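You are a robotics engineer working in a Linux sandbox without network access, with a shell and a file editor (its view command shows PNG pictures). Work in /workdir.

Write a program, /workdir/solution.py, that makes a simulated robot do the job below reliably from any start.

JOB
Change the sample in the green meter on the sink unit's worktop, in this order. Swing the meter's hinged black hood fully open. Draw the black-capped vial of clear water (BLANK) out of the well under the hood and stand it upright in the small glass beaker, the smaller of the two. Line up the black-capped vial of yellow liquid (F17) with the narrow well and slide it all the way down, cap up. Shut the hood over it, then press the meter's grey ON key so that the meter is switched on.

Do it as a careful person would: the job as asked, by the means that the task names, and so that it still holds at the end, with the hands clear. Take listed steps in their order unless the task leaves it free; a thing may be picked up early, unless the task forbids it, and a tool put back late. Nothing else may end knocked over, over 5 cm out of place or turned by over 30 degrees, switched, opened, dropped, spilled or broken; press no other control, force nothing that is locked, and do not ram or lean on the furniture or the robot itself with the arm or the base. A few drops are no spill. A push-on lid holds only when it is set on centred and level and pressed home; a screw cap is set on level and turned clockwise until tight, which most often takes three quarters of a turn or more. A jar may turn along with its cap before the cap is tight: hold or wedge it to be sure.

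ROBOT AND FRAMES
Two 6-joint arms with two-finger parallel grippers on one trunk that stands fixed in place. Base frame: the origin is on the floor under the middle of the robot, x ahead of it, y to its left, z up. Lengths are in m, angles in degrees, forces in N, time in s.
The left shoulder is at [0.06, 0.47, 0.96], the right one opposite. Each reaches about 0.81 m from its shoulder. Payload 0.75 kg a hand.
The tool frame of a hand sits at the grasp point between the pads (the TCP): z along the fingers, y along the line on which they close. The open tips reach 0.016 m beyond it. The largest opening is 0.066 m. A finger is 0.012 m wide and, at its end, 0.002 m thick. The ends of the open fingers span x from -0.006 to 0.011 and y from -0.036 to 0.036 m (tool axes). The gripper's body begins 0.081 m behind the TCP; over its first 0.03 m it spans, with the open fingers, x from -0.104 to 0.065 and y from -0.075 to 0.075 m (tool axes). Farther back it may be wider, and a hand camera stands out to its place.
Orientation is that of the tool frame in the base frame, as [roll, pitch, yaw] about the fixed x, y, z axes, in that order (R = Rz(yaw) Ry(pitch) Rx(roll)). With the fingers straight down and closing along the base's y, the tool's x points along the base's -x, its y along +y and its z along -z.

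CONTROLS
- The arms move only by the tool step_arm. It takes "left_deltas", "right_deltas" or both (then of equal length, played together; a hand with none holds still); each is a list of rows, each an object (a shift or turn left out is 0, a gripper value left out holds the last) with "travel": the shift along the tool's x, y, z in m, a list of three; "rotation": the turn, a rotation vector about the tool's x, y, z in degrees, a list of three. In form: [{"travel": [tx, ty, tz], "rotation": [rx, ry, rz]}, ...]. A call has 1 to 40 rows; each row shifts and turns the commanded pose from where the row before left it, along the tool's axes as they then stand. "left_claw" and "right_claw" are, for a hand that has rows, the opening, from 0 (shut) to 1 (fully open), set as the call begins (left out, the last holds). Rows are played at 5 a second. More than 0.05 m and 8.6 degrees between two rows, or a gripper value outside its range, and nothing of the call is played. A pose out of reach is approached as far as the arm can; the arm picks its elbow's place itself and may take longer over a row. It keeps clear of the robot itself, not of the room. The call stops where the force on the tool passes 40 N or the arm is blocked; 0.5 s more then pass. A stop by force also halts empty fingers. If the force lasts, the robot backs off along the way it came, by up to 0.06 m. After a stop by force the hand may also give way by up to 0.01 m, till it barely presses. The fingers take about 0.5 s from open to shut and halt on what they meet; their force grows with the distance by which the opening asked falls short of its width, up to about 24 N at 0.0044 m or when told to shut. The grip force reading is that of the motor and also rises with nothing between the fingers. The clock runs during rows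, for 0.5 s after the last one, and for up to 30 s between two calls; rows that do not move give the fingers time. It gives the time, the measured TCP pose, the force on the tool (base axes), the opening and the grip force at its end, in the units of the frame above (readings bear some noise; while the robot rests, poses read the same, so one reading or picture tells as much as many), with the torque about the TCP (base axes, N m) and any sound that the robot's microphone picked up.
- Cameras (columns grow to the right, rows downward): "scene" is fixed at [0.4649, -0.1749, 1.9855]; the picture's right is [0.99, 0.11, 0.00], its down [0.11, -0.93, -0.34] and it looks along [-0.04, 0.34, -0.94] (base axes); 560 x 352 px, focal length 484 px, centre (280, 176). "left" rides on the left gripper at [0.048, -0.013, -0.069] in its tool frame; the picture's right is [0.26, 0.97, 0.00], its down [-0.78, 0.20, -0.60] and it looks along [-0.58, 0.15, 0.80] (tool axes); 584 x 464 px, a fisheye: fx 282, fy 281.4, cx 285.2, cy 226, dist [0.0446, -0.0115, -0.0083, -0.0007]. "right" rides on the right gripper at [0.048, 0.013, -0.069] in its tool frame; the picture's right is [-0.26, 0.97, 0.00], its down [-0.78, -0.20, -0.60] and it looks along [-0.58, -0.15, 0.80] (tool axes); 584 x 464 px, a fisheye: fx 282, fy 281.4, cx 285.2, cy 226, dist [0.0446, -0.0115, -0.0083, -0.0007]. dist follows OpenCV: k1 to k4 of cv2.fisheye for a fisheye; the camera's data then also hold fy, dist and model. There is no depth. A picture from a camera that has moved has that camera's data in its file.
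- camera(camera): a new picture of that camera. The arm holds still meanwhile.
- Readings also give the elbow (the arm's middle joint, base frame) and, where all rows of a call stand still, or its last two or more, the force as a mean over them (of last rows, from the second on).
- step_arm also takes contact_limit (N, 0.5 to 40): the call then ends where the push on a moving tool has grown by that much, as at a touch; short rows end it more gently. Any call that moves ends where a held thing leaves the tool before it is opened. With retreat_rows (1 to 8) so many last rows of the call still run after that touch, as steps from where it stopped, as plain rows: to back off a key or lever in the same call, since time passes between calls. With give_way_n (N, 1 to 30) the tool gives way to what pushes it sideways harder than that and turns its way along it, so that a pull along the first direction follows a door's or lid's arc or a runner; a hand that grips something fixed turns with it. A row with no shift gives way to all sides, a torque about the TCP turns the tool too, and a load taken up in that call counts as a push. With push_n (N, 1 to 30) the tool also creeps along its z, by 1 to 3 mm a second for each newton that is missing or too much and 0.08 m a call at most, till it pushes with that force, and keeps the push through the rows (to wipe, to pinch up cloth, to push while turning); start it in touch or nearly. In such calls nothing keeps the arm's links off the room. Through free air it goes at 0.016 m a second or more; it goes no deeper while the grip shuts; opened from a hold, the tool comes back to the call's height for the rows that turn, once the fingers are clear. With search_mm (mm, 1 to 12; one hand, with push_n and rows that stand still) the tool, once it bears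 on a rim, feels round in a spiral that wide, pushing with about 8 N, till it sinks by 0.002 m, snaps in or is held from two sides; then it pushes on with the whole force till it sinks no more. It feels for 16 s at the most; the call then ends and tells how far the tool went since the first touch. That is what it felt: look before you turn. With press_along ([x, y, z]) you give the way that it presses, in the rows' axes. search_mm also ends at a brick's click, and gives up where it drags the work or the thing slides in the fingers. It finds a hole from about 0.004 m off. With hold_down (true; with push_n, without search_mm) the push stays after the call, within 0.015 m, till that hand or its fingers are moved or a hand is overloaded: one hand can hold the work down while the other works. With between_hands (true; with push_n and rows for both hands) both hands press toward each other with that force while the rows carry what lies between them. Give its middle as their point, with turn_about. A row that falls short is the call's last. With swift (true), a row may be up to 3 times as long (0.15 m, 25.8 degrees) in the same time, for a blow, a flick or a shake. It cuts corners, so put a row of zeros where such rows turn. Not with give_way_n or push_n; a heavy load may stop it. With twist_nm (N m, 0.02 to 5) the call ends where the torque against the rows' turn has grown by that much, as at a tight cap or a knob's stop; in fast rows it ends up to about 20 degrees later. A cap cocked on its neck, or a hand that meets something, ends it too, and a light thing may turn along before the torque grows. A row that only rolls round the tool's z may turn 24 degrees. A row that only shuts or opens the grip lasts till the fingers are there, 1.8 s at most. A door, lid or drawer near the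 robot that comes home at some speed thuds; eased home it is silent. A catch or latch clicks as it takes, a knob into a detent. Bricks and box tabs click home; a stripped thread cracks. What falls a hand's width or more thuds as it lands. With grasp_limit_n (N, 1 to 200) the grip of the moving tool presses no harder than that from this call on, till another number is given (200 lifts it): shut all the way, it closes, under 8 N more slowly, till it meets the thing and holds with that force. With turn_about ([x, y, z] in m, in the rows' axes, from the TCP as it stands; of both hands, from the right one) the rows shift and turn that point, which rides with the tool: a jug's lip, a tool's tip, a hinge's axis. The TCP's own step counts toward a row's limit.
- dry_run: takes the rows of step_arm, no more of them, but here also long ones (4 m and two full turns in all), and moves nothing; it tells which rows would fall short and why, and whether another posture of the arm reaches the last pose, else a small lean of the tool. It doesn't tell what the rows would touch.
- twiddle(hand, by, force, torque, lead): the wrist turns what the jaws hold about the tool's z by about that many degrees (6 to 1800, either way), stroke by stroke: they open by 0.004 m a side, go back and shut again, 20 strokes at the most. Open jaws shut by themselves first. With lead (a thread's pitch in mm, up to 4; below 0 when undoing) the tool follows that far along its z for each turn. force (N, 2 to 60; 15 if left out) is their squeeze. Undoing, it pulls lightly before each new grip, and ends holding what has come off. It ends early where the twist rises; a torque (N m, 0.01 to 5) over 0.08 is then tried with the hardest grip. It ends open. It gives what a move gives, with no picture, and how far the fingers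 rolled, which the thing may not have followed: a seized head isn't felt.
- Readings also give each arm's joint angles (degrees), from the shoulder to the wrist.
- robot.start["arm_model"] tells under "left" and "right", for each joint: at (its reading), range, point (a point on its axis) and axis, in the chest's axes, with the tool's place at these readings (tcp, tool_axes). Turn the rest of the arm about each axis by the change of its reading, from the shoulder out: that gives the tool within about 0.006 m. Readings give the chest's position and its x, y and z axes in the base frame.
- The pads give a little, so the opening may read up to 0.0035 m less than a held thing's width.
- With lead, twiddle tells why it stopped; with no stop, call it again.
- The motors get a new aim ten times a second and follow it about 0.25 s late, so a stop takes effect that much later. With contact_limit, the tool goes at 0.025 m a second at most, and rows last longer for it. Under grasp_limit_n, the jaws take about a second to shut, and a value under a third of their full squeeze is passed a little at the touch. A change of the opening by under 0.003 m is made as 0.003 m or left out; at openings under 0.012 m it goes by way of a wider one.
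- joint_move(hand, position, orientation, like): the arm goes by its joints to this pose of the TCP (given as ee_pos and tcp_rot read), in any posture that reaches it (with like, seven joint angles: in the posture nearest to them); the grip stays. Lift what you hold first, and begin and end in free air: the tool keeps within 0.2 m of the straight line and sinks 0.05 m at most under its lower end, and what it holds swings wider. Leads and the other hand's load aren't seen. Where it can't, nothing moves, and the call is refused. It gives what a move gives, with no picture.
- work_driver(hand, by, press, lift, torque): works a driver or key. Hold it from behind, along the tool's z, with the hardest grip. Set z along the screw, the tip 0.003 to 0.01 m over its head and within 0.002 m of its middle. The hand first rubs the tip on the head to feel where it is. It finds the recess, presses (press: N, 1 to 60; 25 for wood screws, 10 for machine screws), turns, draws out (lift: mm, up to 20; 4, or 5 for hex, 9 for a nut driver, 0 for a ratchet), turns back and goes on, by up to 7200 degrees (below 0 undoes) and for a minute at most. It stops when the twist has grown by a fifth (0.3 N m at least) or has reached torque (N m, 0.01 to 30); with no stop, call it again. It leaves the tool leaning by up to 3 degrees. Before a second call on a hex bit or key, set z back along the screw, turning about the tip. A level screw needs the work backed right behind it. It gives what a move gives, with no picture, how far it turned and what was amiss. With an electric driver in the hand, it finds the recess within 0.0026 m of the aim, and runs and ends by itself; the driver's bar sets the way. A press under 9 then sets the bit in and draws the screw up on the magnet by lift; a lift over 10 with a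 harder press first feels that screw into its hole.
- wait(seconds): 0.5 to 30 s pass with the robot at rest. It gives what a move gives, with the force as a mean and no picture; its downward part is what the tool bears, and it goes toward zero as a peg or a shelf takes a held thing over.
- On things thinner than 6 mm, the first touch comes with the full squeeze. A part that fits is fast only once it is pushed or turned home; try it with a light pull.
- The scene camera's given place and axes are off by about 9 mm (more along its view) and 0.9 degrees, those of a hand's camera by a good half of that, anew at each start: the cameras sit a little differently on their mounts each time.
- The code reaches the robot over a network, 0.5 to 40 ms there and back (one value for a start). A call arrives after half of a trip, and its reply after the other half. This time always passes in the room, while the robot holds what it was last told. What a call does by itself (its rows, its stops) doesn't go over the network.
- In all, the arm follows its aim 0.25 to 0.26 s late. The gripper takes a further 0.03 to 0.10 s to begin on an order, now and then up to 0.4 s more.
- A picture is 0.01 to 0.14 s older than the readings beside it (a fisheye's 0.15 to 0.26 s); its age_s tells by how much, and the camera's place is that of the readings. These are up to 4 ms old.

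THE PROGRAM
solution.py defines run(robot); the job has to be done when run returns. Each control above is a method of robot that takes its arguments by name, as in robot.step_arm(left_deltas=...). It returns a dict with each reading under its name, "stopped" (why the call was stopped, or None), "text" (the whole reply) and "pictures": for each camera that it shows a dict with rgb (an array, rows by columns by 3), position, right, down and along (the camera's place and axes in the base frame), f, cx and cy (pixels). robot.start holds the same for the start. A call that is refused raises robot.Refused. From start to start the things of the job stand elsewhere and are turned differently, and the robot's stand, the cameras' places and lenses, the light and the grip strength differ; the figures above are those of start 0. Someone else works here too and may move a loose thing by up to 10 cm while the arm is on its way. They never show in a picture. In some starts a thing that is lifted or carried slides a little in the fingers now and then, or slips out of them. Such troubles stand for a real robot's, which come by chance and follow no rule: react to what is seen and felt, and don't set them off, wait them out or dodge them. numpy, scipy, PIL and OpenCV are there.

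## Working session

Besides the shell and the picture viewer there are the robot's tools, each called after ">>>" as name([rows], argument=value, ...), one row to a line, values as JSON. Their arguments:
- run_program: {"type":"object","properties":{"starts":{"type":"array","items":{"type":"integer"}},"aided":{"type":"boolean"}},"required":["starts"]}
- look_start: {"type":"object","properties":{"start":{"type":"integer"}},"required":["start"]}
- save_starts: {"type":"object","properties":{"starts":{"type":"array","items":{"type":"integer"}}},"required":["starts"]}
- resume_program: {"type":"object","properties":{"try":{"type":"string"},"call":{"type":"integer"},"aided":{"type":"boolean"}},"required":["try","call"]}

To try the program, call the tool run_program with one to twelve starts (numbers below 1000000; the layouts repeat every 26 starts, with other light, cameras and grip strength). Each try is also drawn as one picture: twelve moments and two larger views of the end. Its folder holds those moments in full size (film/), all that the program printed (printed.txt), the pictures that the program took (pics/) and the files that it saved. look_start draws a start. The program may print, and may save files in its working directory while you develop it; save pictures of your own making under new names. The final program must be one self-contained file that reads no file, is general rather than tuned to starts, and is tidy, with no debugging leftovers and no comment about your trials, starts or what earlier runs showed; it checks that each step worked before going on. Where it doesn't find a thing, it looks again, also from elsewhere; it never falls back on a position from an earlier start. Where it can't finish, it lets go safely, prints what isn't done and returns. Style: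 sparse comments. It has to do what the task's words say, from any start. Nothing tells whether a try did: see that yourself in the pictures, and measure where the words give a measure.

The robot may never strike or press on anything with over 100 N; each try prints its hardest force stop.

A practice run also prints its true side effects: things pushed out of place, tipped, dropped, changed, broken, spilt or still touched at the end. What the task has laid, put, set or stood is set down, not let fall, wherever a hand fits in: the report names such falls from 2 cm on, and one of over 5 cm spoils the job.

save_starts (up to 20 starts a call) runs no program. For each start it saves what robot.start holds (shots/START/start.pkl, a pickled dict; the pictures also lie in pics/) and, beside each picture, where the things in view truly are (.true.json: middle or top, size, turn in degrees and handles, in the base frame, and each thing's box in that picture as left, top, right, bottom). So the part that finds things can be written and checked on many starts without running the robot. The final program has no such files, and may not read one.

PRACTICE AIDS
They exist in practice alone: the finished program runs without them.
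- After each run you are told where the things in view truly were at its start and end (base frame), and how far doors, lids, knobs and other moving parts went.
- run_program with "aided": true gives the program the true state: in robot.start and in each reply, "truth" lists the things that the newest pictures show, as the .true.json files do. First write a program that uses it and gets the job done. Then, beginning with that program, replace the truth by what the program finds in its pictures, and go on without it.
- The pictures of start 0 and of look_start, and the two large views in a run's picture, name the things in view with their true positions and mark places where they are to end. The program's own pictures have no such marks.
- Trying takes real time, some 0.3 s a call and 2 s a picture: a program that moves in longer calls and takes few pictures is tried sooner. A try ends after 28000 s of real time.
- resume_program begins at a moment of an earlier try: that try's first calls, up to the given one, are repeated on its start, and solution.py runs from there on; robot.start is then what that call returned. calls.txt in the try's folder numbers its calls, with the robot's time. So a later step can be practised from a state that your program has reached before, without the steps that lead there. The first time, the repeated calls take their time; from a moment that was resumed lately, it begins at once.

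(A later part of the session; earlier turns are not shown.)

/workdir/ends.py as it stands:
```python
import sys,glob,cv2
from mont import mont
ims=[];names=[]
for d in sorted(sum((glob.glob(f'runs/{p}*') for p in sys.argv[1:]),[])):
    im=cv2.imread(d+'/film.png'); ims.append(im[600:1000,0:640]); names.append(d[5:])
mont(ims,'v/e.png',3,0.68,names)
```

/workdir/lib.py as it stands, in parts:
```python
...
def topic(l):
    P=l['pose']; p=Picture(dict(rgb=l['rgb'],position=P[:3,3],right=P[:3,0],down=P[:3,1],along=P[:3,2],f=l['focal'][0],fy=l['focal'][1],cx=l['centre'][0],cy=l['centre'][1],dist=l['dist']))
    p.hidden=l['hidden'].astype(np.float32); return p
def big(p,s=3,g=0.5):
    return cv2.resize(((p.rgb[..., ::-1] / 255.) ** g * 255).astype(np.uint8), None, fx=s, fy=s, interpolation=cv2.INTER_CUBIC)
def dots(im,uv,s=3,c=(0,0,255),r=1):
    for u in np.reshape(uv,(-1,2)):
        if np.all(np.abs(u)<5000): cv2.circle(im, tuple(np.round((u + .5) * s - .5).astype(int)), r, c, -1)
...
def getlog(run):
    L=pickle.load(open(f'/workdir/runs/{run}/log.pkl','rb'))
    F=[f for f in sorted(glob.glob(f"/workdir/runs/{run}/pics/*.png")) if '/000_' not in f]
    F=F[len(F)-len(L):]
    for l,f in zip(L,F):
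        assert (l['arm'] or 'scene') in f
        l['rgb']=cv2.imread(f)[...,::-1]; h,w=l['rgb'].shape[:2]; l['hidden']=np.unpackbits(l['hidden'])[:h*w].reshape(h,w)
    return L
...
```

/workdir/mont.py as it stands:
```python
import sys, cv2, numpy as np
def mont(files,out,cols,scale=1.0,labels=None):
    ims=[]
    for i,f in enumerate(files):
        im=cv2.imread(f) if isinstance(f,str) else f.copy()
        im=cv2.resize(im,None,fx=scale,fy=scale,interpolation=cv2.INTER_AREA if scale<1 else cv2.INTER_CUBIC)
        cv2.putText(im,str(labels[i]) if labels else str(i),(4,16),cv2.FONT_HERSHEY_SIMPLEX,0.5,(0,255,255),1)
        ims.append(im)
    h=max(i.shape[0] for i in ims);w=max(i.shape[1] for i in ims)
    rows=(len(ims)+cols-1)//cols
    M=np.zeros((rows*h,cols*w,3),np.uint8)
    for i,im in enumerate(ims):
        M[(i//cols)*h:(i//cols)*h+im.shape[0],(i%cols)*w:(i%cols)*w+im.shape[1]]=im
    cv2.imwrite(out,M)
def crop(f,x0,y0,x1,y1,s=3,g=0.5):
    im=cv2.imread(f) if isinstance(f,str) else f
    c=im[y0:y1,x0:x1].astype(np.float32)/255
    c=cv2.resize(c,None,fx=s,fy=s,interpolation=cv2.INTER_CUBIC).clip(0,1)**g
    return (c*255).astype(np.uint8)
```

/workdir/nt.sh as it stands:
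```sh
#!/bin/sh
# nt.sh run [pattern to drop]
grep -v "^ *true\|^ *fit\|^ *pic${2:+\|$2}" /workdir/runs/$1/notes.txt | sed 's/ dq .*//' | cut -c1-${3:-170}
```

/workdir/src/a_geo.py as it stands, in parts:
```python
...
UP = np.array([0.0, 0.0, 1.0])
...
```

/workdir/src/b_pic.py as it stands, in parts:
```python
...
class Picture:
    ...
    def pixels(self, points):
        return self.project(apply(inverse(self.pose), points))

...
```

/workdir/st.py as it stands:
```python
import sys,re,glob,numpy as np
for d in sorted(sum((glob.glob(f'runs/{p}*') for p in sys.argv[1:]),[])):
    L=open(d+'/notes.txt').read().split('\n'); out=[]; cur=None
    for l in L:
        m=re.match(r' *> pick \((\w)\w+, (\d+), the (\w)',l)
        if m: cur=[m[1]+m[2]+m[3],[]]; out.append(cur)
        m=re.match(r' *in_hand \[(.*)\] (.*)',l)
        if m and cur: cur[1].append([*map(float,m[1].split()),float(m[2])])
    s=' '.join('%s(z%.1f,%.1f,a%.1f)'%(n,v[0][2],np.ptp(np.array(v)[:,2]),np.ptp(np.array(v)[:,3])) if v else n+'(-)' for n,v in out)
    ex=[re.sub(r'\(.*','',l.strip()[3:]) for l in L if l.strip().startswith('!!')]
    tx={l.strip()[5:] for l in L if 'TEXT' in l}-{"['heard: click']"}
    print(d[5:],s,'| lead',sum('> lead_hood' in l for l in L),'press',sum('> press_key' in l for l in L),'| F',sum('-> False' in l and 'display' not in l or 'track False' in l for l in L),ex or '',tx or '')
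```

>>> run_program(starts=[198642,26054,702002,45503,871234,150101,639018,284471,905562,77730])

```text
start 198642: the program ran to its end; ended at 240 s after 159 calls; force stops 0; side effects: none; picture: runs/031_start198642/film.png
truly, at the start (base frame, m): meter hood middle [0.518, 0.095, 0.99], turned to -0.0 degrees (shut 0.0, open 100.0); small beaker middle [0.381, -0.056, 0.946], turned -15.0 degrees; sample vial middle [0.5, -0.055, 0.945], turned 90.0 degrees; meter power key middle [0.385, 0.115, 0.963], slid to -0.0 (shut 0.0, open 0.002); meter read key middle [0.385, 0.075, 0.963], slid to -0.0 (shut 0.0, open 0.002); turbidity meter middle [0.467, 0.095, 0.936], turned 0.0 degrees; vial cap middle [0.5, -0.055, 0.977], turned 90.0 degrees; sponge middle [0.4, -0.3, 0.926]
truly, at the end (base frame, m): meter hood middle [0.518, 0.095, 0.99], turned to -0.0 degrees (shut 0.0, open 100.0); sample vial middle [0.386, -0.055, 0.948], turned 82.0 degrees; small beaker middle [0.381, -0.055, 0.946], turned -16.0 degrees; meter power key middle [0.385, 0.116, 0.963], slid to -0.0 (shut 0.0, open 0.002); sponge middle [0.4, -0.3, 0.926]; dish cloth middle [0.534, 0.603, 0.851], its own corners [[0.665, 0.479, 0.851], [0.662, 0.717, 0.853], [0.419, 0.718, 0.851], [0.422, 0.481, 0.852]], 100% lying open; waste jug middle [0.66, -0.255, 0.982], turned 100.0 degrees; tap spout middle [0.75, -0.652, 1.182], turned to 0.0 degrees (shut 0.0, open 60.0); meter read key middle [0.385, 0.076, 0.963], slid to -0.0 (shut 0.0, open 0.002); turbidity meter middle [0.468, 0.095, 0.936], turned 0.0 degrees; vial cap middle [0.386, -0.055, 0.98], turned 82.0 degrees
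truly, parts that move: meter hood turns from 0 (shut) to 100 (open) degrees: -0 at the start, -0 to 100 on the way, -0 at the end; meter power key slides from 0 (shut) to 2 (open) mm: -0 at the start, -0 to 2 on the way, -0 at the end; meter read key slides from 0 (shut) to 2 (open) mm: -0 at the start, -0 to -0 on the way, -0 at the end; top sink unit drawer slides from 0 (shut) to 475 (open) mm: 0 at the start, 0 to 0 on the way, 0 at the end; tap spout turns from 0 (shut) to 60 (open) degrees: 0 at the start, 0 to 0 on the way, 0 at the end; second sink unit drawer slides from 0 (shut) to 475 (open) mm: 0 at the start, 0 to 0 on the way, 0 at the end

start 26054: the program ran to its end; ended at 258 s after 167 calls; force stops 0; side effects: none; picture: runs/031_start26054/film.png
truly, at the start (base frame, m): meter hood middle [0.518, 0.095, 0.99], turned to -0.0 degrees (shut 0.0, open 100.0); small beaker middle [0.381, -0.056, 0.946], turned -15.0 degrees; sample vial middle [0.5, -0.055, 0.945], turned 90.0 degrees; meter well top [0.52, 0.095, 0.922], turned 0.0 degrees; meter power key middle [0.385, 0.115, 0.963], slid to -0.0 (shut 0.0, open 0.002); sponge middle [0.4, -0.3, 0.926]; dish cloth middle [0.534, 0.603, 0.851], its own corners [[0.665, 0.479, 0.851], [0.662, 0.717, 0.853], [0.419, 0.718, 0.851], [0.422, 0.481, 0.852]], 100% lying open
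truly, at the end (base frame, m): meter hood middle [0.517, 0.096, 0.99], turned to -0.0 degrees (shut 0.0, open 100.0); sample vial middle [0.383, -0.057, 0.948], turned 71.0 degrees; small beaker middle [0.381, -0.056, 0.946], turned -15.0 degrees; meter power key middle [0.385, 0.116, 0.963], slid to -0.0 (shut 0.0, open 0.002); sponge middle [0.4, -0.3, 0.926]; dish cloth middle [0.534, 0.603, 0.851], its own corners [[0.665, 0.479, 0.851], [0.662, 0.717, 0.853], [0.419, 0.718, 0.851], [0.422, 0.481, 0.852]], 100% lying open; waste jug middle [0.66, -0.255, 0.982], turned 100.0 degrees; meter read key middle [0.385, 0.076, 0.963], slid to -0.0 (shut 0.0, open 0.002); tap spout middle [0.75, -0.652, 1.182], turned to 0.0 degrees (shut 0.0, open 60.0); turbidity meter middle [0.467, 0.096, 0.936], turned 0.0 degrees; vial cap middle [0.383, -0.057, 0.98], turned 71.0 degrees
truly, parts that move: meter hood turns from 0 (shut) to 100 (open) degrees: -0 at the start, -0 to 100 on the way, -0 at the end; meter power key slides from 0 (shut) to 2 (open) mm: -0 at the start, -0 to 2 on the way, -0 at the end; meter read key slides from 0 (shut) to 2 (open) mm: -0 at the start, -0 to -0 on the way, -0 at the end; tap spout turns from 0 (shut) to 60 (open) degrees: 0 at the start, 0 to 0 on the way, 0 at the end; top sink unit drawer slides from 0 (shut) to 475 (open) mm: 0 at the start, 0 to 0 on the way, 0 at the end; second sink unit drawer slides from 0 (shut) to 475 (open) mm: 0 at the start, 0 to 0 on the way, 0 at the end

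start 702002: the program ran to its end; ended at 244 s after 159 calls; force stops 0; side effects: none; picture: runs/031_start702002/film.png
truly, at the start (base frame, m): meter hood middle [0.518, 0.095, 0.99], turned to -0.0 degrees (shut 0.0, open 100.0); small beaker middle [0.381, -0.056, 0.946], turned -15.0 degrees; sample vial middle [0.5, -0.055, 0.945], turned 90.0 degrees; meter power key middle [0.385, 0.115, 0.963], slid to -0.0 (shut 0.0, open 0.002); meter read key middle [0.385, 0.075, 0.963], slid to -0.0 (shut 0.0, open 0.002); vial cap middle [0.5, -0.055, 0.977], turned 90.0 degrees; turbidity meter middle [0.467, 0.095, 0.936], turned 0.0 degrees; sponge middle [0.4, -0.3, 0.926]
truly, at the end (base frame, m): meter hood middle [0.517, 0.096, 0.99], turned to -0.0 degrees (shut 0.0, open 100.0); sample vial middle [0.385, -0.056, 0.948], turned 83.0 degrees; small beaker middle [0.381, -0.056, 0.946], turned -15.0 degrees; meter power key middle [0.385, 0.116, 0.963], slid to -0.0 (shut 0.0, open 0.002); sponge middle [0.4, -0.3, 0.926]; dish cloth middle [0.534, 0.603, 0.851], its own corners [[0.665, 0.479, 0.851], [0.662, 0.717, 0.853], [0.419, 0.718, 0.851], [0.422, 0.481, 0.852]], 100% lying open; waste jug middle [0.66, -0.255, 0.982], turned 100.0 degrees; meter read key middle [0.385, 0.076, 0.963], slid to -0.0 (shut 0.0, open 0.002); tap spout middle [0.75, -0.652, 1.182], turned to 0.0 degrees (shut 0.0, open 60.0); turbidity meter middle [0.467, 0.096, 0.936], turned 0.0 degrees
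truly, parts that move: meter hood turns from 0 (shut) to 100 (open) degrees: -0 at the start, -0 to 100 on the way, -0 at the end; meter power key slides from 0 (shut) to 2 (open) mm: -0 at the start, -0 to 2 on the way, -0 at the end; meter read key slides from 0 (shut) to 2 (open) mm: -0 at the start, -0 to -0 on the way, -0 at the end; top sink unit drawer slides from 0 (shut) to 475 (open) mm: 0 at the start, 0 to 0 on the way, 0 at the end; tap spout turns from 0 (shut) to 60 (open) degrees: 0 at the start, 0 to 0 on the way, 0 at the end; second sink unit drawer slides from 0 (shut) to 475 (open) mm: 0 at the start, 0 to 0 on the way, 0 at the end

start 45503: the program ran to its end; ended at 198 s after 128 calls; force stops 0; side effects: none; picture: runs/031_start45503/film.png
truly, at the start (base frame, m): meter hood middle [0.518, 0.088, 0.99], turned to -0.0 degrees (shut 0.0, open 100.0); small beaker middle [0.392, -0.089, 0.946], turned 76.0 degrees; sample vial middle [0.5, -0.062, 0.945], turned 90.0 degrees; meter well top [0.52, 0.088, 0.922], turned 0.0 degrees; meter power key middle [0.385, 0.108, 0.963], slid to -0.0 (shut 0.0, open 0.002); meter read key middle [0.385, 0.068, 0.963], slid to -0.0 (shut 0.0, open 0.002); turbidity meter middle [0.467, 0.088, 0.936], turned 0.0 degrees; sponge middle [0.4, -0.25, 0.926]; vial cap middle [0.5, -0.062, 0.977], turned 90.0 degrees; top sink unit drawer middle [0.525, 0.128, 0.787], slid to 0.0 (shut 0.0, open 0.475)
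truly, at the end (base frame, m): meter hood middle [0.519, 0.088, 0.99], turned to 0.0 degrees (shut 0.0, open 100.0); sample vial middle [0.396, -0.096, 0.948], turned 64.0 degrees; small beaker middle [0.393, -0.091, 0.946], turned 70.0 degrees; meter power key middle [0.386, 0.108, 0.963], slid to -0.0 (shut 0.0, open 0.002); sponge middle [0.4, -0.25, 0.926]; dish cloth middle [0.534, 0.653, 0.851], its own corners [[0.665, 0.529, 0.851], [0.662, 0.767, 0.853], [0.419, 0.768, 0.851], [0.422, 0.531, 0.852]], 100% lying open; waste jug middle [0.66, -0.263, 0.982], turned 100.0 degrees; vial cap middle [0.396, -0.096, 0.98], turned 64.0 degrees; tap spout middle [0.75, -0.602, 1.182], turned to 0.0 degrees (shut 0.0, open 60.0); meter read key middle [0.386, 0.068, 0.963], slid to -0.0 (shut 0.0, open 0.002)
truly, parts that move: meter hood turns from 0 (shut) to 100 (open) degrees: -0 at the start, -0 to 100 on the way, 0 at the end; meter power key slides from 0 (shut) to 2 (open) mm: -0 at the start, -0 to 2 on the way, -0 at the end; meter read key slides from 0 (shut) to 2 (open) mm: -0 at the start, -0 to -0 on the way, -0 at the end; top sink unit drawer slides from 0 (shut) to 475 (open) mm: 0 at the start, 0 to 0 on the way, 0 at the end; tap spout turns from 0 (shut) to 60 (open) degrees: 0 at the start, 0 to 0 on the way, 0 at the end; second sink unit drawer slides from 0 (shut) to 475 (open) mm: 0 at the start, 0 to 0 on the way, 0 at the end

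start 871234: the program ran to its end; ended at 187 s after 124 calls; force stops 0; side effects: none; picture: runs/031_start871234/film.png
truly, at the start (base frame, m): meter hood middle [0.555, 0.2, 0.99], turned to -0.0 degrees (shut 0.0, open 100.0); small beaker middle [0.429, 0.056, 0.946], turned -159.0 degrees; sample vial middle [0.537, 0.05, 0.945], turned 90.0 degrees; meter well top [0.557, 0.2, 0.922], turned 0.0 degrees; meter power key middle [0.422, 0.22, 0.963], slid to -0.0 (shut 0.0, open 0.002); meter read key middle [0.422, 0.18, 0.963], slid to -0.0 (shut 0.0, open 0.002); turbidity meter middle [0.504, 0.2, 0.936], turned 0.0 degrees; sponge middle [0.4, -0.25, 0.926]; vial cap middle [0.537, 0.05, 0.977], turned 90.0 degrees
truly, at the end (base frame, m): meter hood middle [0.555, 0.2, 0.99], turned to 0.0 degrees (shut 0.0, open 100.0); sample vial middle [0.43, 0.055, 0.948], turned 70.0 degrees; small beaker middle [0.429, 0.056, 0.946], turned -159.0 degrees; meter power key middle [0.422, 0.22, 0.963], slid to -0.0 (shut 0.0, open 0.002); sponge middle [0.4, -0.25, 0.926]; meter read key middle [0.422, 0.18, 0.963], slid to -0.0 (shut 0.0, open 0.002); turbidity meter middle [0.505, 0.2, 0.936], turned 0.0 degrees; dish cloth middle [0.534, 0.653, 0.851], its own corners [[0.665, 0.529, 0.851], [0.662, 0.767, 0.853], [0.419, 0.768, 0.851], [0.422, 0.531, 0.852]], 100% lying open; tap spout middle [0.75, -0.602, 1.182], turned to 0.0 degrees (shut 0.0, open 60.0); vial cap middle [0.43, 0.055, 0.98], turned 70.0 degrees
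truly, parts that move: meter hood turns from 0 (shut) to 100 (open) degrees: -0 at the start, -0 to 100 on the way, 0 at the end; meter power key slides from 0 (shut) to 2 (open) mm: -0 at the start, -0 to 2 on the way, -0 at the end; meter read key slides from 0 (shut) to 2 (open) mm: -0 at the start, -0 to -0 on the way, -0 at the end; tap spout turns from 0 (shut) to 60 (open) degrees: 0 at the start, 0 to 0 on the way, 0 at the end; top sink unit drawer slides from 0 (shut) to 475 (open) mm: 0 at the start, 0 to 0 on the way, 0 at the end; second sink unit drawer slides from 0 (shut) to 475 (open) mm: 0 at the start, 0 to 0 on the way, 0 at the end

start 150101: the program ran to its end; ended at 192 s after 124 calls; force stops 0; side effects: none; picture: runs/031_start150101/film.png
truly, at the start (base frame, m): meter hood middle [0.518, 0.088, 0.99], turned to -0.0 degrees (shut 0.0, open 100.0); small beaker middle [0.392, -0.089, 0.946], turned 76.0 degrees; sample vial middle [0.5, -0.062, 0.945], turned 90.0 degrees; meter power key middle [0.385, 0.108, 0.963], slid to -0.0 (shut 0.0, open 0.002); meter read key middle [0.385, 0.068, 0.963], slid to -0.0 (shut 0.0, open 0.002); vial cap middle [0.5, -0.062, 0.977], turned 90.0 degrees; sponge middle [0.4, -0.25, 0.926]; turbidity meter middle [0.467, 0.088, 0.936], turned 0.0 degrees
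truly, at the end (base frame, m): meter hood middle [0.517, 0.088, 0.99], turned to -0.0 degrees (shut 0.0, open 100.0); sample vial middle [0.393, -0.09, 0.948], turned 71.0 degrees; small beaker middle [0.392, -0.089, 0.946], turned 76.0 degrees; meter power key middle [0.385, 0.108, 0.963], slid to -0.0 (shut 0.0, open 0.002); sponge middle [0.4, -0.25, 0.926]; waste jug middle [0.661, -0.262, 0.982], turned 100.0 degrees; tap spout middle [0.75, -0.602, 1.182], turned to 0.0 degrees (shut 0.0, open 60.0); vial cap middle [0.393, -0.09, 0.98], turned 71.0 degrees; meter read key middle [0.385, 0.068, 0.963], slid to -0.0 (shut 0.0, open 0.002)
truly, parts that move: meter hood turns from 0 (shut) to 100 (open) degrees: -0 at the start, -0 to 100 on the way, -0 at the end; meter power key slides from 0 (shut) to 2 (open) mm: -0 at the start, -0 to 2 on the way, -0 at the end; meter read key slides from 0 (shut) to 2 (open) mm: -0 at the start, -0 to -0 on the way, -0 at the end; tap spout turns from 0 (shut) to 60 (open) degrees: 0 at the start, 0 to 0 on the way, 0 at the end; top sink unit drawer slides from 0 (shut) to 475 (open) mm: 0 at the start, 0 to 0 on the way, 0 at the end; second sink unit drawer slides from 0 (shut) to 475 (open) mm: 0 at the start, 0 to 0 on the way, 0 at the end

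start 639018: the program ran to its end; ended at 235 s after 158 calls; force stops 0; side effects: none; picture: runs/031_start639018/film.png
truly, at the start (base frame, m): meter hood middle [0.518, 0.158, 0.99], turned to -0.0 degrees (shut 0.0, open 100.0); small beaker middle [0.577, -0.046, 0.946], turned 156.0 degrees; sample vial middle [0.5, 0.008, 0.945], turned 90.0 degrees; meter power key middle [0.385, 0.178, 0.963], slid to -0.0 (shut 0.0, open 0.002); meter read key middle [0.385, 0.138, 0.963], slid to -0.0 (shut 0.0, open 0.002); turbidity meter middle [0.467, 0.158, 0.936], turned 0.0 degrees; vial cap middle [0.5, 0.008, 0.977], turned 90.0 degrees; sponge middle [0.4, -0.2, 0.926]; top sink unit drawer middle [0.525, 0.178, 0.787], slid to 0.0 (shut 0.0, open 0.475)
truly, at the end (base frame, m): meter hood middle [0.518, 0.158, 0.99], turned to -0.0 degrees (shut 0.0, open 100.0); sample vial middle [0.577, -0.042, 0.948], turned 69.0 degrees; small beaker middle [0.577, -0.046, 0.946], turned 156.0 degrees; meter power key middle [0.385, 0.178, 0.963], slid to -0.0 (shut 0.0, open 0.002); sponge middle [0.4, -0.2, 0.926]; meter read key middle [0.385, 0.138, 0.963], slid to -0.0 (shut 0.0, open 0.002); turbidity meter middle [0.467, 0.158, 0.936], turned 0.0 degrees; tap spout middle [0.75, -0.552, 1.182], turned to 0.0 degrees (shut 0.0, open 60.0); dish cloth middle [0.534, 0.703, 0.851], its own corners [[0.665, 0.579, 0.851], [0.662, 0.817, 0.853], [0.419, 0.818, 0.851], [0.422, 0.581, 0.852]], 100% lying open; waste jug middle [0.66, -0.193, 0.982], turned 100.0 degrees
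truly, parts that move: meter hood turns from 0 (shut) to 100 (open) degrees: -0 at the start, -0 to 100 on the way, -0 at the end; meter power key slides from 0 (shut) to 2 (open) mm: -0 at the start, -0 to 2 on the way, -0 at the end; meter read key slides from 0 (shut) to 2 (open) mm: -0 at the start, -0 to -0 on the way, -0 at the end; top sink unit drawer slides from 0 (shut) to 475 (open) mm: 0 at the start, 0 to 0 on the way, 0 at the end; tap spout turns from 0 (shut) to 60 (open) degrees: 0 at the start, 0 to 0 on the way, 0 at the end; second sink unit drawer slides from 0 (shut) to 475 (open) mm: 0 at the start, 0 to 0 on the way, 0 at the end

start 284471: the program ran to its end; ended at 205 s after 131 calls; force stops 0; side effects: none; picture: runs/031_start284471/film.png
truly, at the start (base frame, m): meter hood middle [0.476, 0.05, 0.99], turned to -0.0 degrees (shut 0.0, open 100.0); small beaker middle [0.384, -0.101, 0.946], turned 144.0 degrees; sample vial middle [0.458, -0.1, 0.945], turned 90.0 degrees; meter power key middle [0.343, 0.07, 0.963], slid to -0.0 (shut 0.0, open 0.002); meter read key middle [0.343, 0.03, 0.963], slid to -0.0 (shut 0.0, open 0.002); vial cap middle [0.458, -0.1, 0.977], turned 90.0 degrees; turbidity meter middle [0.425, 0.05, 0.936], turned 0.0 degrees; sponge middle [0.4, -0.4, 0.926]; waste jug middle [0.618, -0.3, 0.982], turned 100.0 degrees
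truly, at the end (base frame, m): meter hood middle [0.475, 0.051, 0.99], turned to 0.1 degrees (shut 0.0, open 100.0); sample vial middle [0.382, -0.102, 0.948], turned 74.0 degrees; small beaker middle [0.384, -0.101, 0.946], turned 144.0 degrees; meter power key middle [0.342, 0.071, 0.963], slid to -0.0 (shut 0.0, open 0.002); sponge middle [0.4, -0.4, 0.926]; dish cloth middle [0.534, 0.503, 0.851], its own corners [[0.665, 0.379, 0.851], [0.662, 0.617, 0.853], [0.419, 0.618, 0.851], [0.422, 0.381, 0.852]], 100% lying open; waste jug middle [0.618, -0.3, 0.982], turned 100.0 degrees; vial cap middle [0.382, -0.102, 0.98], turned 74.0 degrees
truly, parts that move: meter hood turns from 0 (shut) to 100 (open) degrees: -0 at the start, -0 to 100 on the way, 0.1 at the end; meter power key slides from 0 (shut) to 2 (open) mm: -0 at the start, -0 to 2 on the way, -0 at the end; meter read key slides from 0 (shut) to 2 (open) mm: -0 at the start, -0 to -0 on the way, -0 at the end; top sink unit drawer slides from 0 (shut) to 475 (open) mm: 0 at the start, 0 to 0 on the way, 0 at the end; second sink unit drawer slides from 0 (shut) to 475 (open) mm: 0 at the start, 0 to 0 on the way, 0 at the end

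start 905562: the program ran to its end; ended at 190 s after 129 calls; force stops 0; side effects: none; picture: runs/031_start905562/film.png
truly, at the start (base frame, m): meter hood middle [0.518, 0.186, 0.99], turned to -0.0 degrees (shut 0.0, open 100.0); small beaker middle [0.345, -0.055, 0.946], turned -31.0 degrees; sample vial middle [0.5, 0.036, 0.945], turned 90.0 degrees; meter well top [0.52, 0.186, 0.922], turned 0.0 degrees; meter power key middle [0.385, 0.206, 0.963], slid to -0.0 (shut 0.0, open 0.002); meter read key middle [0.385, 0.166, 0.963], slid to -0.0 (shut 0.0, open 0.002); turbidity meter middle [0.467, 0.186, 0.936], turned 0.0 degrees; vial cap middle [0.5, 0.036, 0.977], turned 90.0 degrees; sponge middle [0.4, -0.15, 0.926]
truly, at the end (base frame, m): meter hood middle [0.518, 0.187, 0.99], turned to 0.1 degrees (shut 0.0, open 100.0); sample vial middle [0.346, -0.056, 0.948], turned 72.0 degrees; small beaker middle [0.345, -0.055, 0.946], turned -31.0 degrees; meter power key middle [0.386, 0.208, 0.963], slid to -0.0 (shut 0.0, open 0.002); meter read key middle [0.385, 0.168, 0.963], slid to -0.0 (shut 0.0, open 0.002); turbidity meter middle [0.468, 0.187, 0.936], turned -1.0 degrees; sponge middle [0.4, -0.15, 0.926]; tap spout middle [0.75, -0.502, 1.182], turned to 0.0 degrees (shut 0.0, open 60.0); vial cap middle [0.346, -0.056, 0.98], turned 72.0 degrees
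truly, parts that move: meter hood turns from 0 (shut) to 100 (open) degrees: -0 at the start, -0 to 100 on the way, 0.1 at the end; meter power key slides from 0 (shut) to 2 (open) mm: -0 at the start, -0 to 2 on the way, -0 at the end; meter read key slides from 0 (shut) to 2 (open) mm: -0 at the start, -0 to -0 on the way, -0 at the end; tap spout turns from 0 (shut) to 60 (open) degrees: 0 at the start, 0 to 0 on the way, 0 at the end; top sink unit drawer slides from 0 (shut) to 475 (open) mm: 0 at the start, 0 to 0 on the way, 0 at the end; second sink unit drawer slides from 0 (shut) to 475 (open) mm: 0 at the start, 0 to 0 on the way, 0 at the end

start 77730: the program ran to its end; ended at 268 s after 181 calls; force stops 0; side effects: none; picture: runs/031_start77730/film.png
truly, at the start (base frame, m): meter hood middle [0.518, 0.158, 0.99], turned to -0.0 degrees (shut 0.0, open 100.0); small beaker middle [0.577, -0.046, 0.946], turned 156.0 degrees; sample vial middle [0.5, 0.008, 0.945], turned 90.0 degrees; meter power key middle [0.385, 0.178, 0.963], slid to -0.0 (shut 0.0, open 0.002); meter read key middle [0.385, 0.138, 0.963], slid to -0.0 (shut 0.0, open 0.002); turbidity meter middle [0.467, 0.158, 0.936], turned 0.0 degrees; vial cap middle [0.5, 0.008, 0.977], turned 90.0 degrees; sponge middle [0.4, -0.2, 0.926]
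truly, at the end (base frame, m): meter hood middle [0.517, 0.159, 0.99], turned to -0.0 degrees (shut 0.0, open 100.0); small beaker middle [0.577, -0.046, 0.946], turned 156.0 degrees; meter power key middle [0.385, 0.179, 0.963], slid to -0.0 (shut 0.0, open 0.002); sponge middle [0.4, -0.2, 0.926]; meter read key middle [0.385, 0.139, 0.963], slid to -0.0 (shut 0.0, open 0.002); turbidity meter middle [0.467, 0.159, 0.936], turned 0.0 degrees; tap spout middle [0.75, -0.552, 1.182], turned to 0.0 degrees (shut 0.0, open 60.0); dish cloth middle [0.534, 0.703, 0.851], its own corners [[0.665, 0.579, 0.851], [0.662, 0.817, 0.853], [0.419, 0.818, 0.851], [0.422, 0.581, 0.852]], 100% lying open; waste jug middle [0.66, -0.193, 0.982], turned 100.0 degrees
truly, parts that move: meter hood turns from 0 (shut) to 100 (open) degrees: -0 at the start, -0 to 100 on the way, -0 at the end; meter power key slides from 0 (shut) to 2 (open) mm: -0 at the start, -0 to 2 on the way, -0 at the end; meter read key slides from 0 (shut) to 2 (open) mm: -0 at the start, -0 to -0 on the way, -0 at the end; tap spout turns from 0 (shut) to 60 (open) degrees: 0 at the start, 0 to 0 on the way, 0 at the end; top sink unit drawer slides from 0 (shut) to 475 (open) mm: 0 at the start, 0 to 0 on the way, 0 at the end; second sink unit drawer slides from 0 (shut) to 475 (open) mm: 0 at the start, 0 to 0 on the way, 0 at the end
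```

```bash
cd /workdir; python st.py 031; ls runs | tail -14; ./nt.sh 031_start77730 "^ *mv\|track True\|in_hand \[" 150 | sed -n '/bring (the BLANK/,/bring (the F17/p'; python ends.py 029 031
```

```text
031_start150101 l45B(z67.8,1.6,a6.7) l55F(z68.3,0.2,a0.5) | lead 2 press 1 | F 7  {"['heard: thud']"}
031_start198642 l40B(z67.7,0.3,a0.5) r35F(z68.9,0.1,a0.5) l35F(z68.5,0.1,a0.2) | lead 2 press 1 | F 3  
031_start26054 l40B(z67.9,0.2,a0.7) r35F(z68.4,0.2,a0.4) l40F(z68.4,0.1,a0.2) | lead 2 press 1 | F 8  
031_start284471 l45B(z68.0,0.3,a0.6) r50F(z67.2,0.1,a0.5) | lead 2 press 1 | F 1  {"['heard: thud']"}
031_start45503 l45B(z70.7,0.3,a1.4) l55F(z70.7,1.7,a3.4) | lead 2 press 1 | F 6  
031_start639018 l30B(z68.1,0.1,a0.1) r50B(z66.8,0.2,a0.5) l45F(z70.1,0.1,a0.3) | lead 2 press 1 | F 4  
031_start702002 l40B(z70.5,0.2,a0.6) r35F(z69.8,0.4,a0.4) l35F(z66.9,0.2,a0.4) | lead 2 press 1 | F 9  {"['heard: thud']"}
031_start77730 l30B(z67.5,0.2,a0.0) r50B(z69.2,0.5,a0.7) l45F(z69.5,0.1,a0.2) | lead 2 press 1 | F 32 ['locate Again'] 
031_start871234 l30B(z68.4,0.1,a0.3) l40F(z69.5,0.2,a0.9) | lead 2 press 1 | F 4  
031_start905562 l35B(z67.0,0.8,a1.2) l40F(z69.5,0.2,a0.1) | lead 2 press 1 | F 2  
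029_start500694
029_start557929
029_start814067
029_start953221
031_start150101
031_start198642
031_start26054
031_start284471
031_start45503
031_start639018
031_start702002
031_start77730
031_start871234
031_start905562
> bring (the BLANK vial, beaker)  #25
  > refresh ()  #25
    see_meter -> True
      confirm -> True small beaker worktop [579.9 -37.7 909.8]
    see -> True small beaker worktop [579.9 -37.7 909.8]
      confirm -> True F17 vial worktop [503.1  15.2 910.2]
    see -> True F17 vial worktop [503.1  15.2 910.2]
  plan -> (left, 30, (worktop, [411.4  68.3 910.2])) BLANK vial well None
  > view_meter (left)  #26
    see_meter -> True
  plan -> (left, 30, (worktop, [411.1  68.3 910.2])) BLANK vial well None
  > pick (left, 30, the BLANK vial)  #28
    grip (0.042,) 0.0419 0.0
    grip (0, 20) 0.0253 21.9
  > refresh ()  #38
    see_meter -> True
      confirm -> True small beaker worktop [579.8 -37.8 909.6]
    see -> True small beaker worktop [579.8 -37.8 909.6]
      confirm -> True F17 vial worktop [503.  15. 910.]
    see -> True F17 vial worktop [503.  15. 910.]
  > put (left, the BLANK vial, (worktop, [411.   68.3 910. ]))  #39
    grip (0.038,) 0.0384 0.1
      confirm -> True BLANK vial worktop [412.2  67.1 910.2]
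      see -> False small beaker worktop [583.4 -41.7 908. ]
    whereabouts -> True BLANK vial worktop [412.2  67.1 910.2]
  > refresh ()  #52
    see_meter -> True
      confirm -> True small beaker worktop [579.6 -37.8 909.6]
    see -> True small beaker worktop [579.6 -37.8 909.6]
      confirm -> True F17 vial worktop [502.7  15.1 910. ]
    see -> True F17 vial worktop [502.7  15.1 910. ]
  plan -> (right, 50, (beaker, None)) BLANK vial worktop [412.2  67.1 910.2]
  > calibrate (right)  #54
  > view_meter (right, -0.03, 0.17)  #56
    see_meter -> True
  > view_meter (right, 0.02, 0.12)  #58
    see_meter -> True
  > locate (right, the small beaker)  #60
      confirm -> True small beaker worktop [574.4 -41.8 910.9]
    see -> True small beaker worktop [574.4 -41.8 910.9]
  > locate (right, the BLANK vial)  #62
      confirm -> False BLANK vial worktop [412.2  67.1 910.2]
    see -> False BLANK vial worktop [412.2  67.1 910.2]
      confirm -> False BLANK vial worktop [412.2  67.1 910.2]
      confirm -> False BLANK vial worktop [412.2  67.1 910.2]
    see -> False BLANK vial worktop [412.2  67.1 910.2]
      confirm -> False BLANK vial worktop [412.2  67.1 910.2]
    see -> False BLANK vial worktop [412.2  67.1 910.2]
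      confirm -> False BLANK vial worktop [412.2  67.1 910.2]
      confirm -> False BLANK vial worktop [412.2  67.1 910.2]
    see -> False BLANK vial worktop [412.2  67.1 910.2]
      confirm -> False BLANK vial worktop [412.2  67.1 910.2]
    see -> False BLANK vial worktop [412.2  67.1 910.2]
      confirm -> False BLANK vial worktop [412.2  67.1 910.2]
      confirm -> False BLANK vial worktop [412.2  67.1 910.2]
    see -> False BLANK vial worktop [412.2  67.1 910.2]
    !! locate Again()
  > recover (the BLANK vial)  #68
    grip (0.066,) 0.066 0.0
      confirm -> False BLANK vial lost [412.2  67.1 910.2]
        confirm -> False BLANK vial lost [412.2  67.1 910.2]
        confirm -> False BLANK vial lost [412.2  67.1 910.2]
      see -> False BLANK vial lost [412.2  67.1 910.2]
    whereabouts -> False BLANK vial lost [412.2  67.1 910.2]
      confirm -> False BLANK vial lost [412.2  67.1 910.2]
        confirm -> False BLANK vial lost [412.2  67.1 910.2]
        confirm -> False BLANK vial lost [412.2  67.1 910.2]
      see -> False BLANK vial lost [412.2  67.1 910.2]
    whereabouts -> False BLANK vial lost [412.2  67.1 910.2]
      confirm -> True BLANK vial worktop [410.   63.9 909.3]
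      see -> False small beaker worktop [574.4 -41.8 910.9]
    whereabouts -> True BLANK vial worktop [410.   63.9 909.3]
  > refresh ()  #77
    see_meter -> True
      confirm -> True small beaker worktop [575.6 -42.2 910.2]
    see -> True small beaker worktop [575.6 -42.2 910.2]
      confirm -> True F17 vial worktop [499.2  11.2 910.6]
    see -> True F17 vial worktop [499.2  11.2 910.6]
    see -> False BLANK vial worktop [410.   63.9 909.3]
    see -> False BLANK vial worktop [410.   63.9 909.3]
  plan -> (right, 50, (beaker, None)) BLANK vial worktop [410.   63.9 909.3]
  > locate (right, the small beaker)  #78
      confirm -> True small beaker worktop [574.8 -41.9 911.2]
    see -> True small beaker worktop [574.8 -41.9 911.2]
  > locate (right, the BLANK vial)  #80
      confirm -> True BLANK vial worktop [408.4  64.5 909.6]
    see -> True BLANK vial worktop [408.4  64.5 909.6]
  see -> False small beaker worktop [574.8 -41.9 911.2]
  plan -> (right, 50, (beaker, None)) BLANK vial worktop [408.4  64.5 909.6]
  > pick (right, 50, the BLANK vial)  #82
    grip (0.042,) 0.0421 0.0
    confirm -> True BLANK vial worktop [409.1  64.8 910.2]
    confirm -> True BLANK vial worktop [407.9  63.3 911.1]
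    confirm -> True BLANK vial worktop [408.3  63.5 910.8]
    grip (0, 20) 0.0253 22.0
  > refresh ()  #93
    see_meter -> True
      confirm -> True small beaker worktop [575.5 -42.1 910.3]
    see -> True small beaker worktop [575.5 -42.1 910.3]
      confirm -> True F17 vial worktop [498.8  11.2 910.7]
    see -> True F17 vial worktop [498.8  11.2 910.7]
  > put (right, the BLANK vial, (beaker, None))  #94
    confirm -> True small beaker worktop [573.2 -42.3 912.5]
    grip (0.03,) 0.0304 0.0
      confirm -> False BLANK vial lost [575.9 -40.  921.8]
        confirm -> True BLANK vial worktop [575.  -39.9 915.1]
      see -> True BLANK vial worktop [575.  -39.9 915.1]
        confirm -> True small beaker worktop [574.6 -42.  911.8]
      see -> True small beaker worktop [574.6 -42.  911.8]
    whereabouts -> True BLANK vial beaker [575.  -39.9 915.1]
> bring (the F17 vial, well)  #115
```

View /workdir/v/e.png

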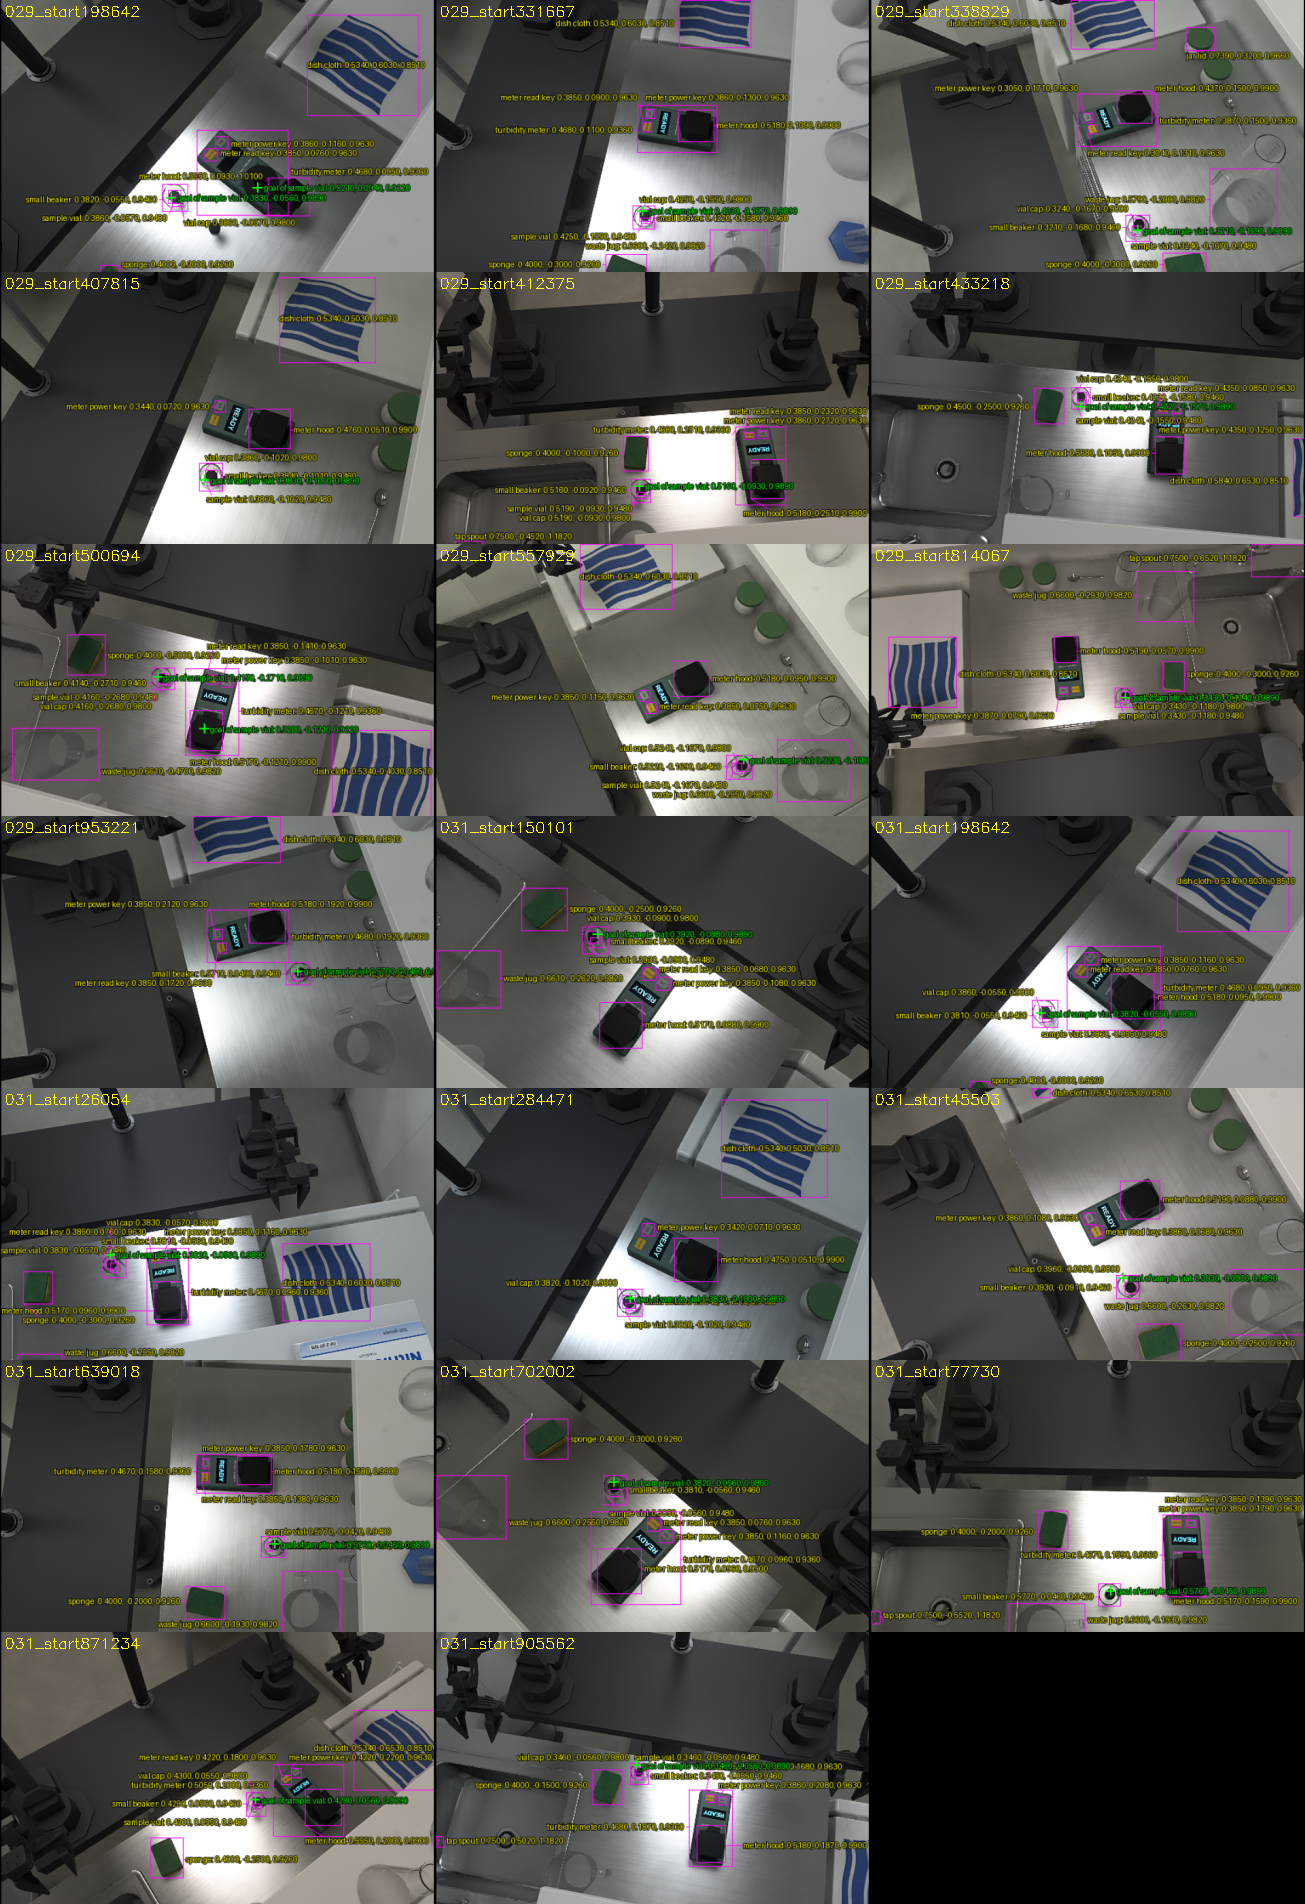

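```bash
cd /workdir && grep -n "^ *pic\|locate\|recover\|fit pic" runs/031_start77730/notes.txt | sed -n '/locate (right, the BLANK/,/locate (right, the small/p' | cut -c1-130 | head -50
```

```text
176:  > locate (right, the BLANK vial)  #62
178:      pic 25 right
179:      fit pic25 [50, 31, 19, 14, 38, 31, 9] [89, 31, 19, 14, 41, 42, 9] 0.78 sur 0 x [ 0.    0.01  0.48  1.44 -0.29 -1.37  5.5
181:        fit pic25 [13] [28] 0.46 x [-1.4   3.06 -0.88  0.   -0.    0.  ]
184:        fit pic25 [13] [28] 0.46 x [-1.4   3.06 -0.88  0.   -0.    0.  ]
186:        fit pic25 [10] [28] 0.36 x [-1.05  1.53 -0.08 -0.   -0.   -0.  ]
190:      pic 26 right
191:      fit pic26 [49, 24, 19, 20, 27, 11, 8] [67, 24, 19, 20, 30, 20, 8] 0.84 sur 0 x [ 0.44 -0.32  0.09 -0.72  0.18  0.53  4.8
193:        fit pic26 [12] [21] 0.57 x [-0.75  3.04 -0.5  -0.    0.   -0.  ]
196:        fit pic26 [12] [21] 0.57 x [-0.75  3.04 -0.5  -0.    0.   -0.  ]
198:        fit pic26 [4] [22] 0.18 x [-0.03  2.72 -0.11 -0.    0.   -0.  ]
202:      pic 27 right
203:      fit pic27 [45, 13, 18, 19, 29, 17, 9] [67, 13, 18, 19, 32, 34, 11] 0.77 sur 1 x [-0.72 -0.58 -0.23 -0.13  1.26 -0.16  1.
205:        fit pic27 [7] [21] 0.33 x [-0.34  1.28 -0.13  0.   -0.   -0.  ]
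208:        fit pic27 [7] [21] 0.33 x [-0.34  1.28 -0.13  0.   -0.   -0.  ]
210:        fit pic27 [7] [19] 0.37 x [-2.26  1.31 -0.08 -0.   -0.   -0.  ]
213:    !! locate Again()
214:  > recover (the BLANK vial)  #68
218:      pic 28 right
219:      fit pic28 [45, 27, 14, 2, 30, 24, 9] [75, 27, 14, 2, 33, 38, 9] 0.76 sur 1 x [-0.01  0.35  0.84  1.77  0.76 -1.61  3.16]
221:        fit pic28 [8] [21] 0.38 x [ 0.61 -4.21 -0.78  0.   -0.   -0.  ]
223:          fit pic28 [7] [21] 0.33 x [-0.62  1.13 -0.35  0.   -0.    0.  ]
225:          fit pic28 [6] [19] 0.32 x [-4.29  0.66 -0.38  0.   -0.    0.  ]
230:      pic 29 right
231:      fit pic29 [46, 18, 20, 13, 27, 15, 0] [68, 18, 20, 19, 31, 20, 0] 0.79 sur 1 x [-0.49  0.09 -0.37 -1.33  0.6   5.23  6.7
233:        fit pic29 [7] [19] 0.37 x [-0.57 -3.62 -0.31  0.   -0.   -0.  ]
235:          fit pic29 [6] [21] 0.29 x [-2.05 -1.14 -0.26  0.    0.    0.  ]
237:          fit pic29 [5] [18] 0.28 x [-3.11  0.1   0.14  0.   -0.    0.  ]
242:      pic 30 right
243:      fit pic30 [53, 20, 20, 19, 28, 22, 10] [71, 20, 20, 19, 30, 34, 10] 0.84 sur 0 x [ 0.88 -0.09  0.38 -0.66 -2.05  1.38  5
245:        fit pic30 [18] [19] 0.95 x [ 1.01 -3.77 -0.88 -0.    0.    0.  ]
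250:    pic 31 None
251:        fit pic31 [49, 18, 19, 17, 18, 19, 0] [51, 18, 20, 20, 24, 20, 0] 0.92 sur 0 x [ 0.23  0.54 -0.17 -0.55  0.32 -0.27 -1
254:        fit pic31 [21] [24] 0.88 x [ 0.16  0.61 -0.38 -0.   -0.    0.  ]
257:        fit pic31 [24] [24] 1.00 x [-1.19  1.05 -0.01  0.   -0.    0.  ]
263:  > locate (right, the small beaker)  #78
271:  > locate (right, the BLANK vial)  #80
273:      pic 33 right
274:      fit pic33 [50, 31, 19, 11, 38, 26, 7] [89, 31, 19, 11, 41, 42, 9] 0.75 sur 0 x [ 0.02  0.11  0.35  1.64  0.55 -0.77  3.5
276:        fit pic33 [14] [28] 0.50 x [-1.67  2.64 -1.11 -0.    0.   -0.  ]
284:    pic 34 right
285:      fit pic34 [28] [40] 0.70 x [ 0.74  0.27  0.67  0.   -0.   -0.  ]
288:    pic 35 right
289:      fit pic35 [37] [50] 0.74 x [-1.22 -1.44  0.9   0.   -0.   -0.  ]
293:    pic 36 right
294:      fit pic36 [40] [59] 0.68 x [ 0.43  0.18 -0.33 -0.   -0.   -0.  ]
298:      pic 37 right
299:      fit pic37 [27] [36] 0.75 x [ -0.18   0.08   0.25   0.4  -24.57  -0.  ]
302:    pic 38 None
303:        fit pic38 [50, 18, 19, 17, 19, 20, 0] [51, 18, 20, 20, 24, 20, 0] 0.93 sur 0 x [ 0.21  0.35 -0.09 -0.35  0.25 -0.11 -1
```

```bash
cd /workdir && cat > t27.py <<'E'
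from lib import *
def zoom(run,idx,foot,half=45,s=4,g=0.5):
    L=getlog(run); ims=[]
    for i in idx:
        p=topic(L[i]); c=np.round(p.pixels(np.array([foot])+0.055*UP)[0]).astype(int)
        im=big(p,s,g)
        for d in L[i]['dots'][1:2]: dots(im,d,s,(0,255,0))
        im=cv2.copyMakeBorder(im,*[half*s]*4,cv2.BORDER_CONSTANT)
        ims.append(im[c[1]*s:(c[1]+2*half)*s,c[0]*s:(c[0]+2*half)*s])
    mont(ims,'/workdir/v/a.png',4,1,idx)
if __name__=='__main__': zoom('031_start77730',[25,26,27,28,29,30,33,34],[0.409,0.064,0.91],40)
E
python t27.py
```

```text
(no output)
```

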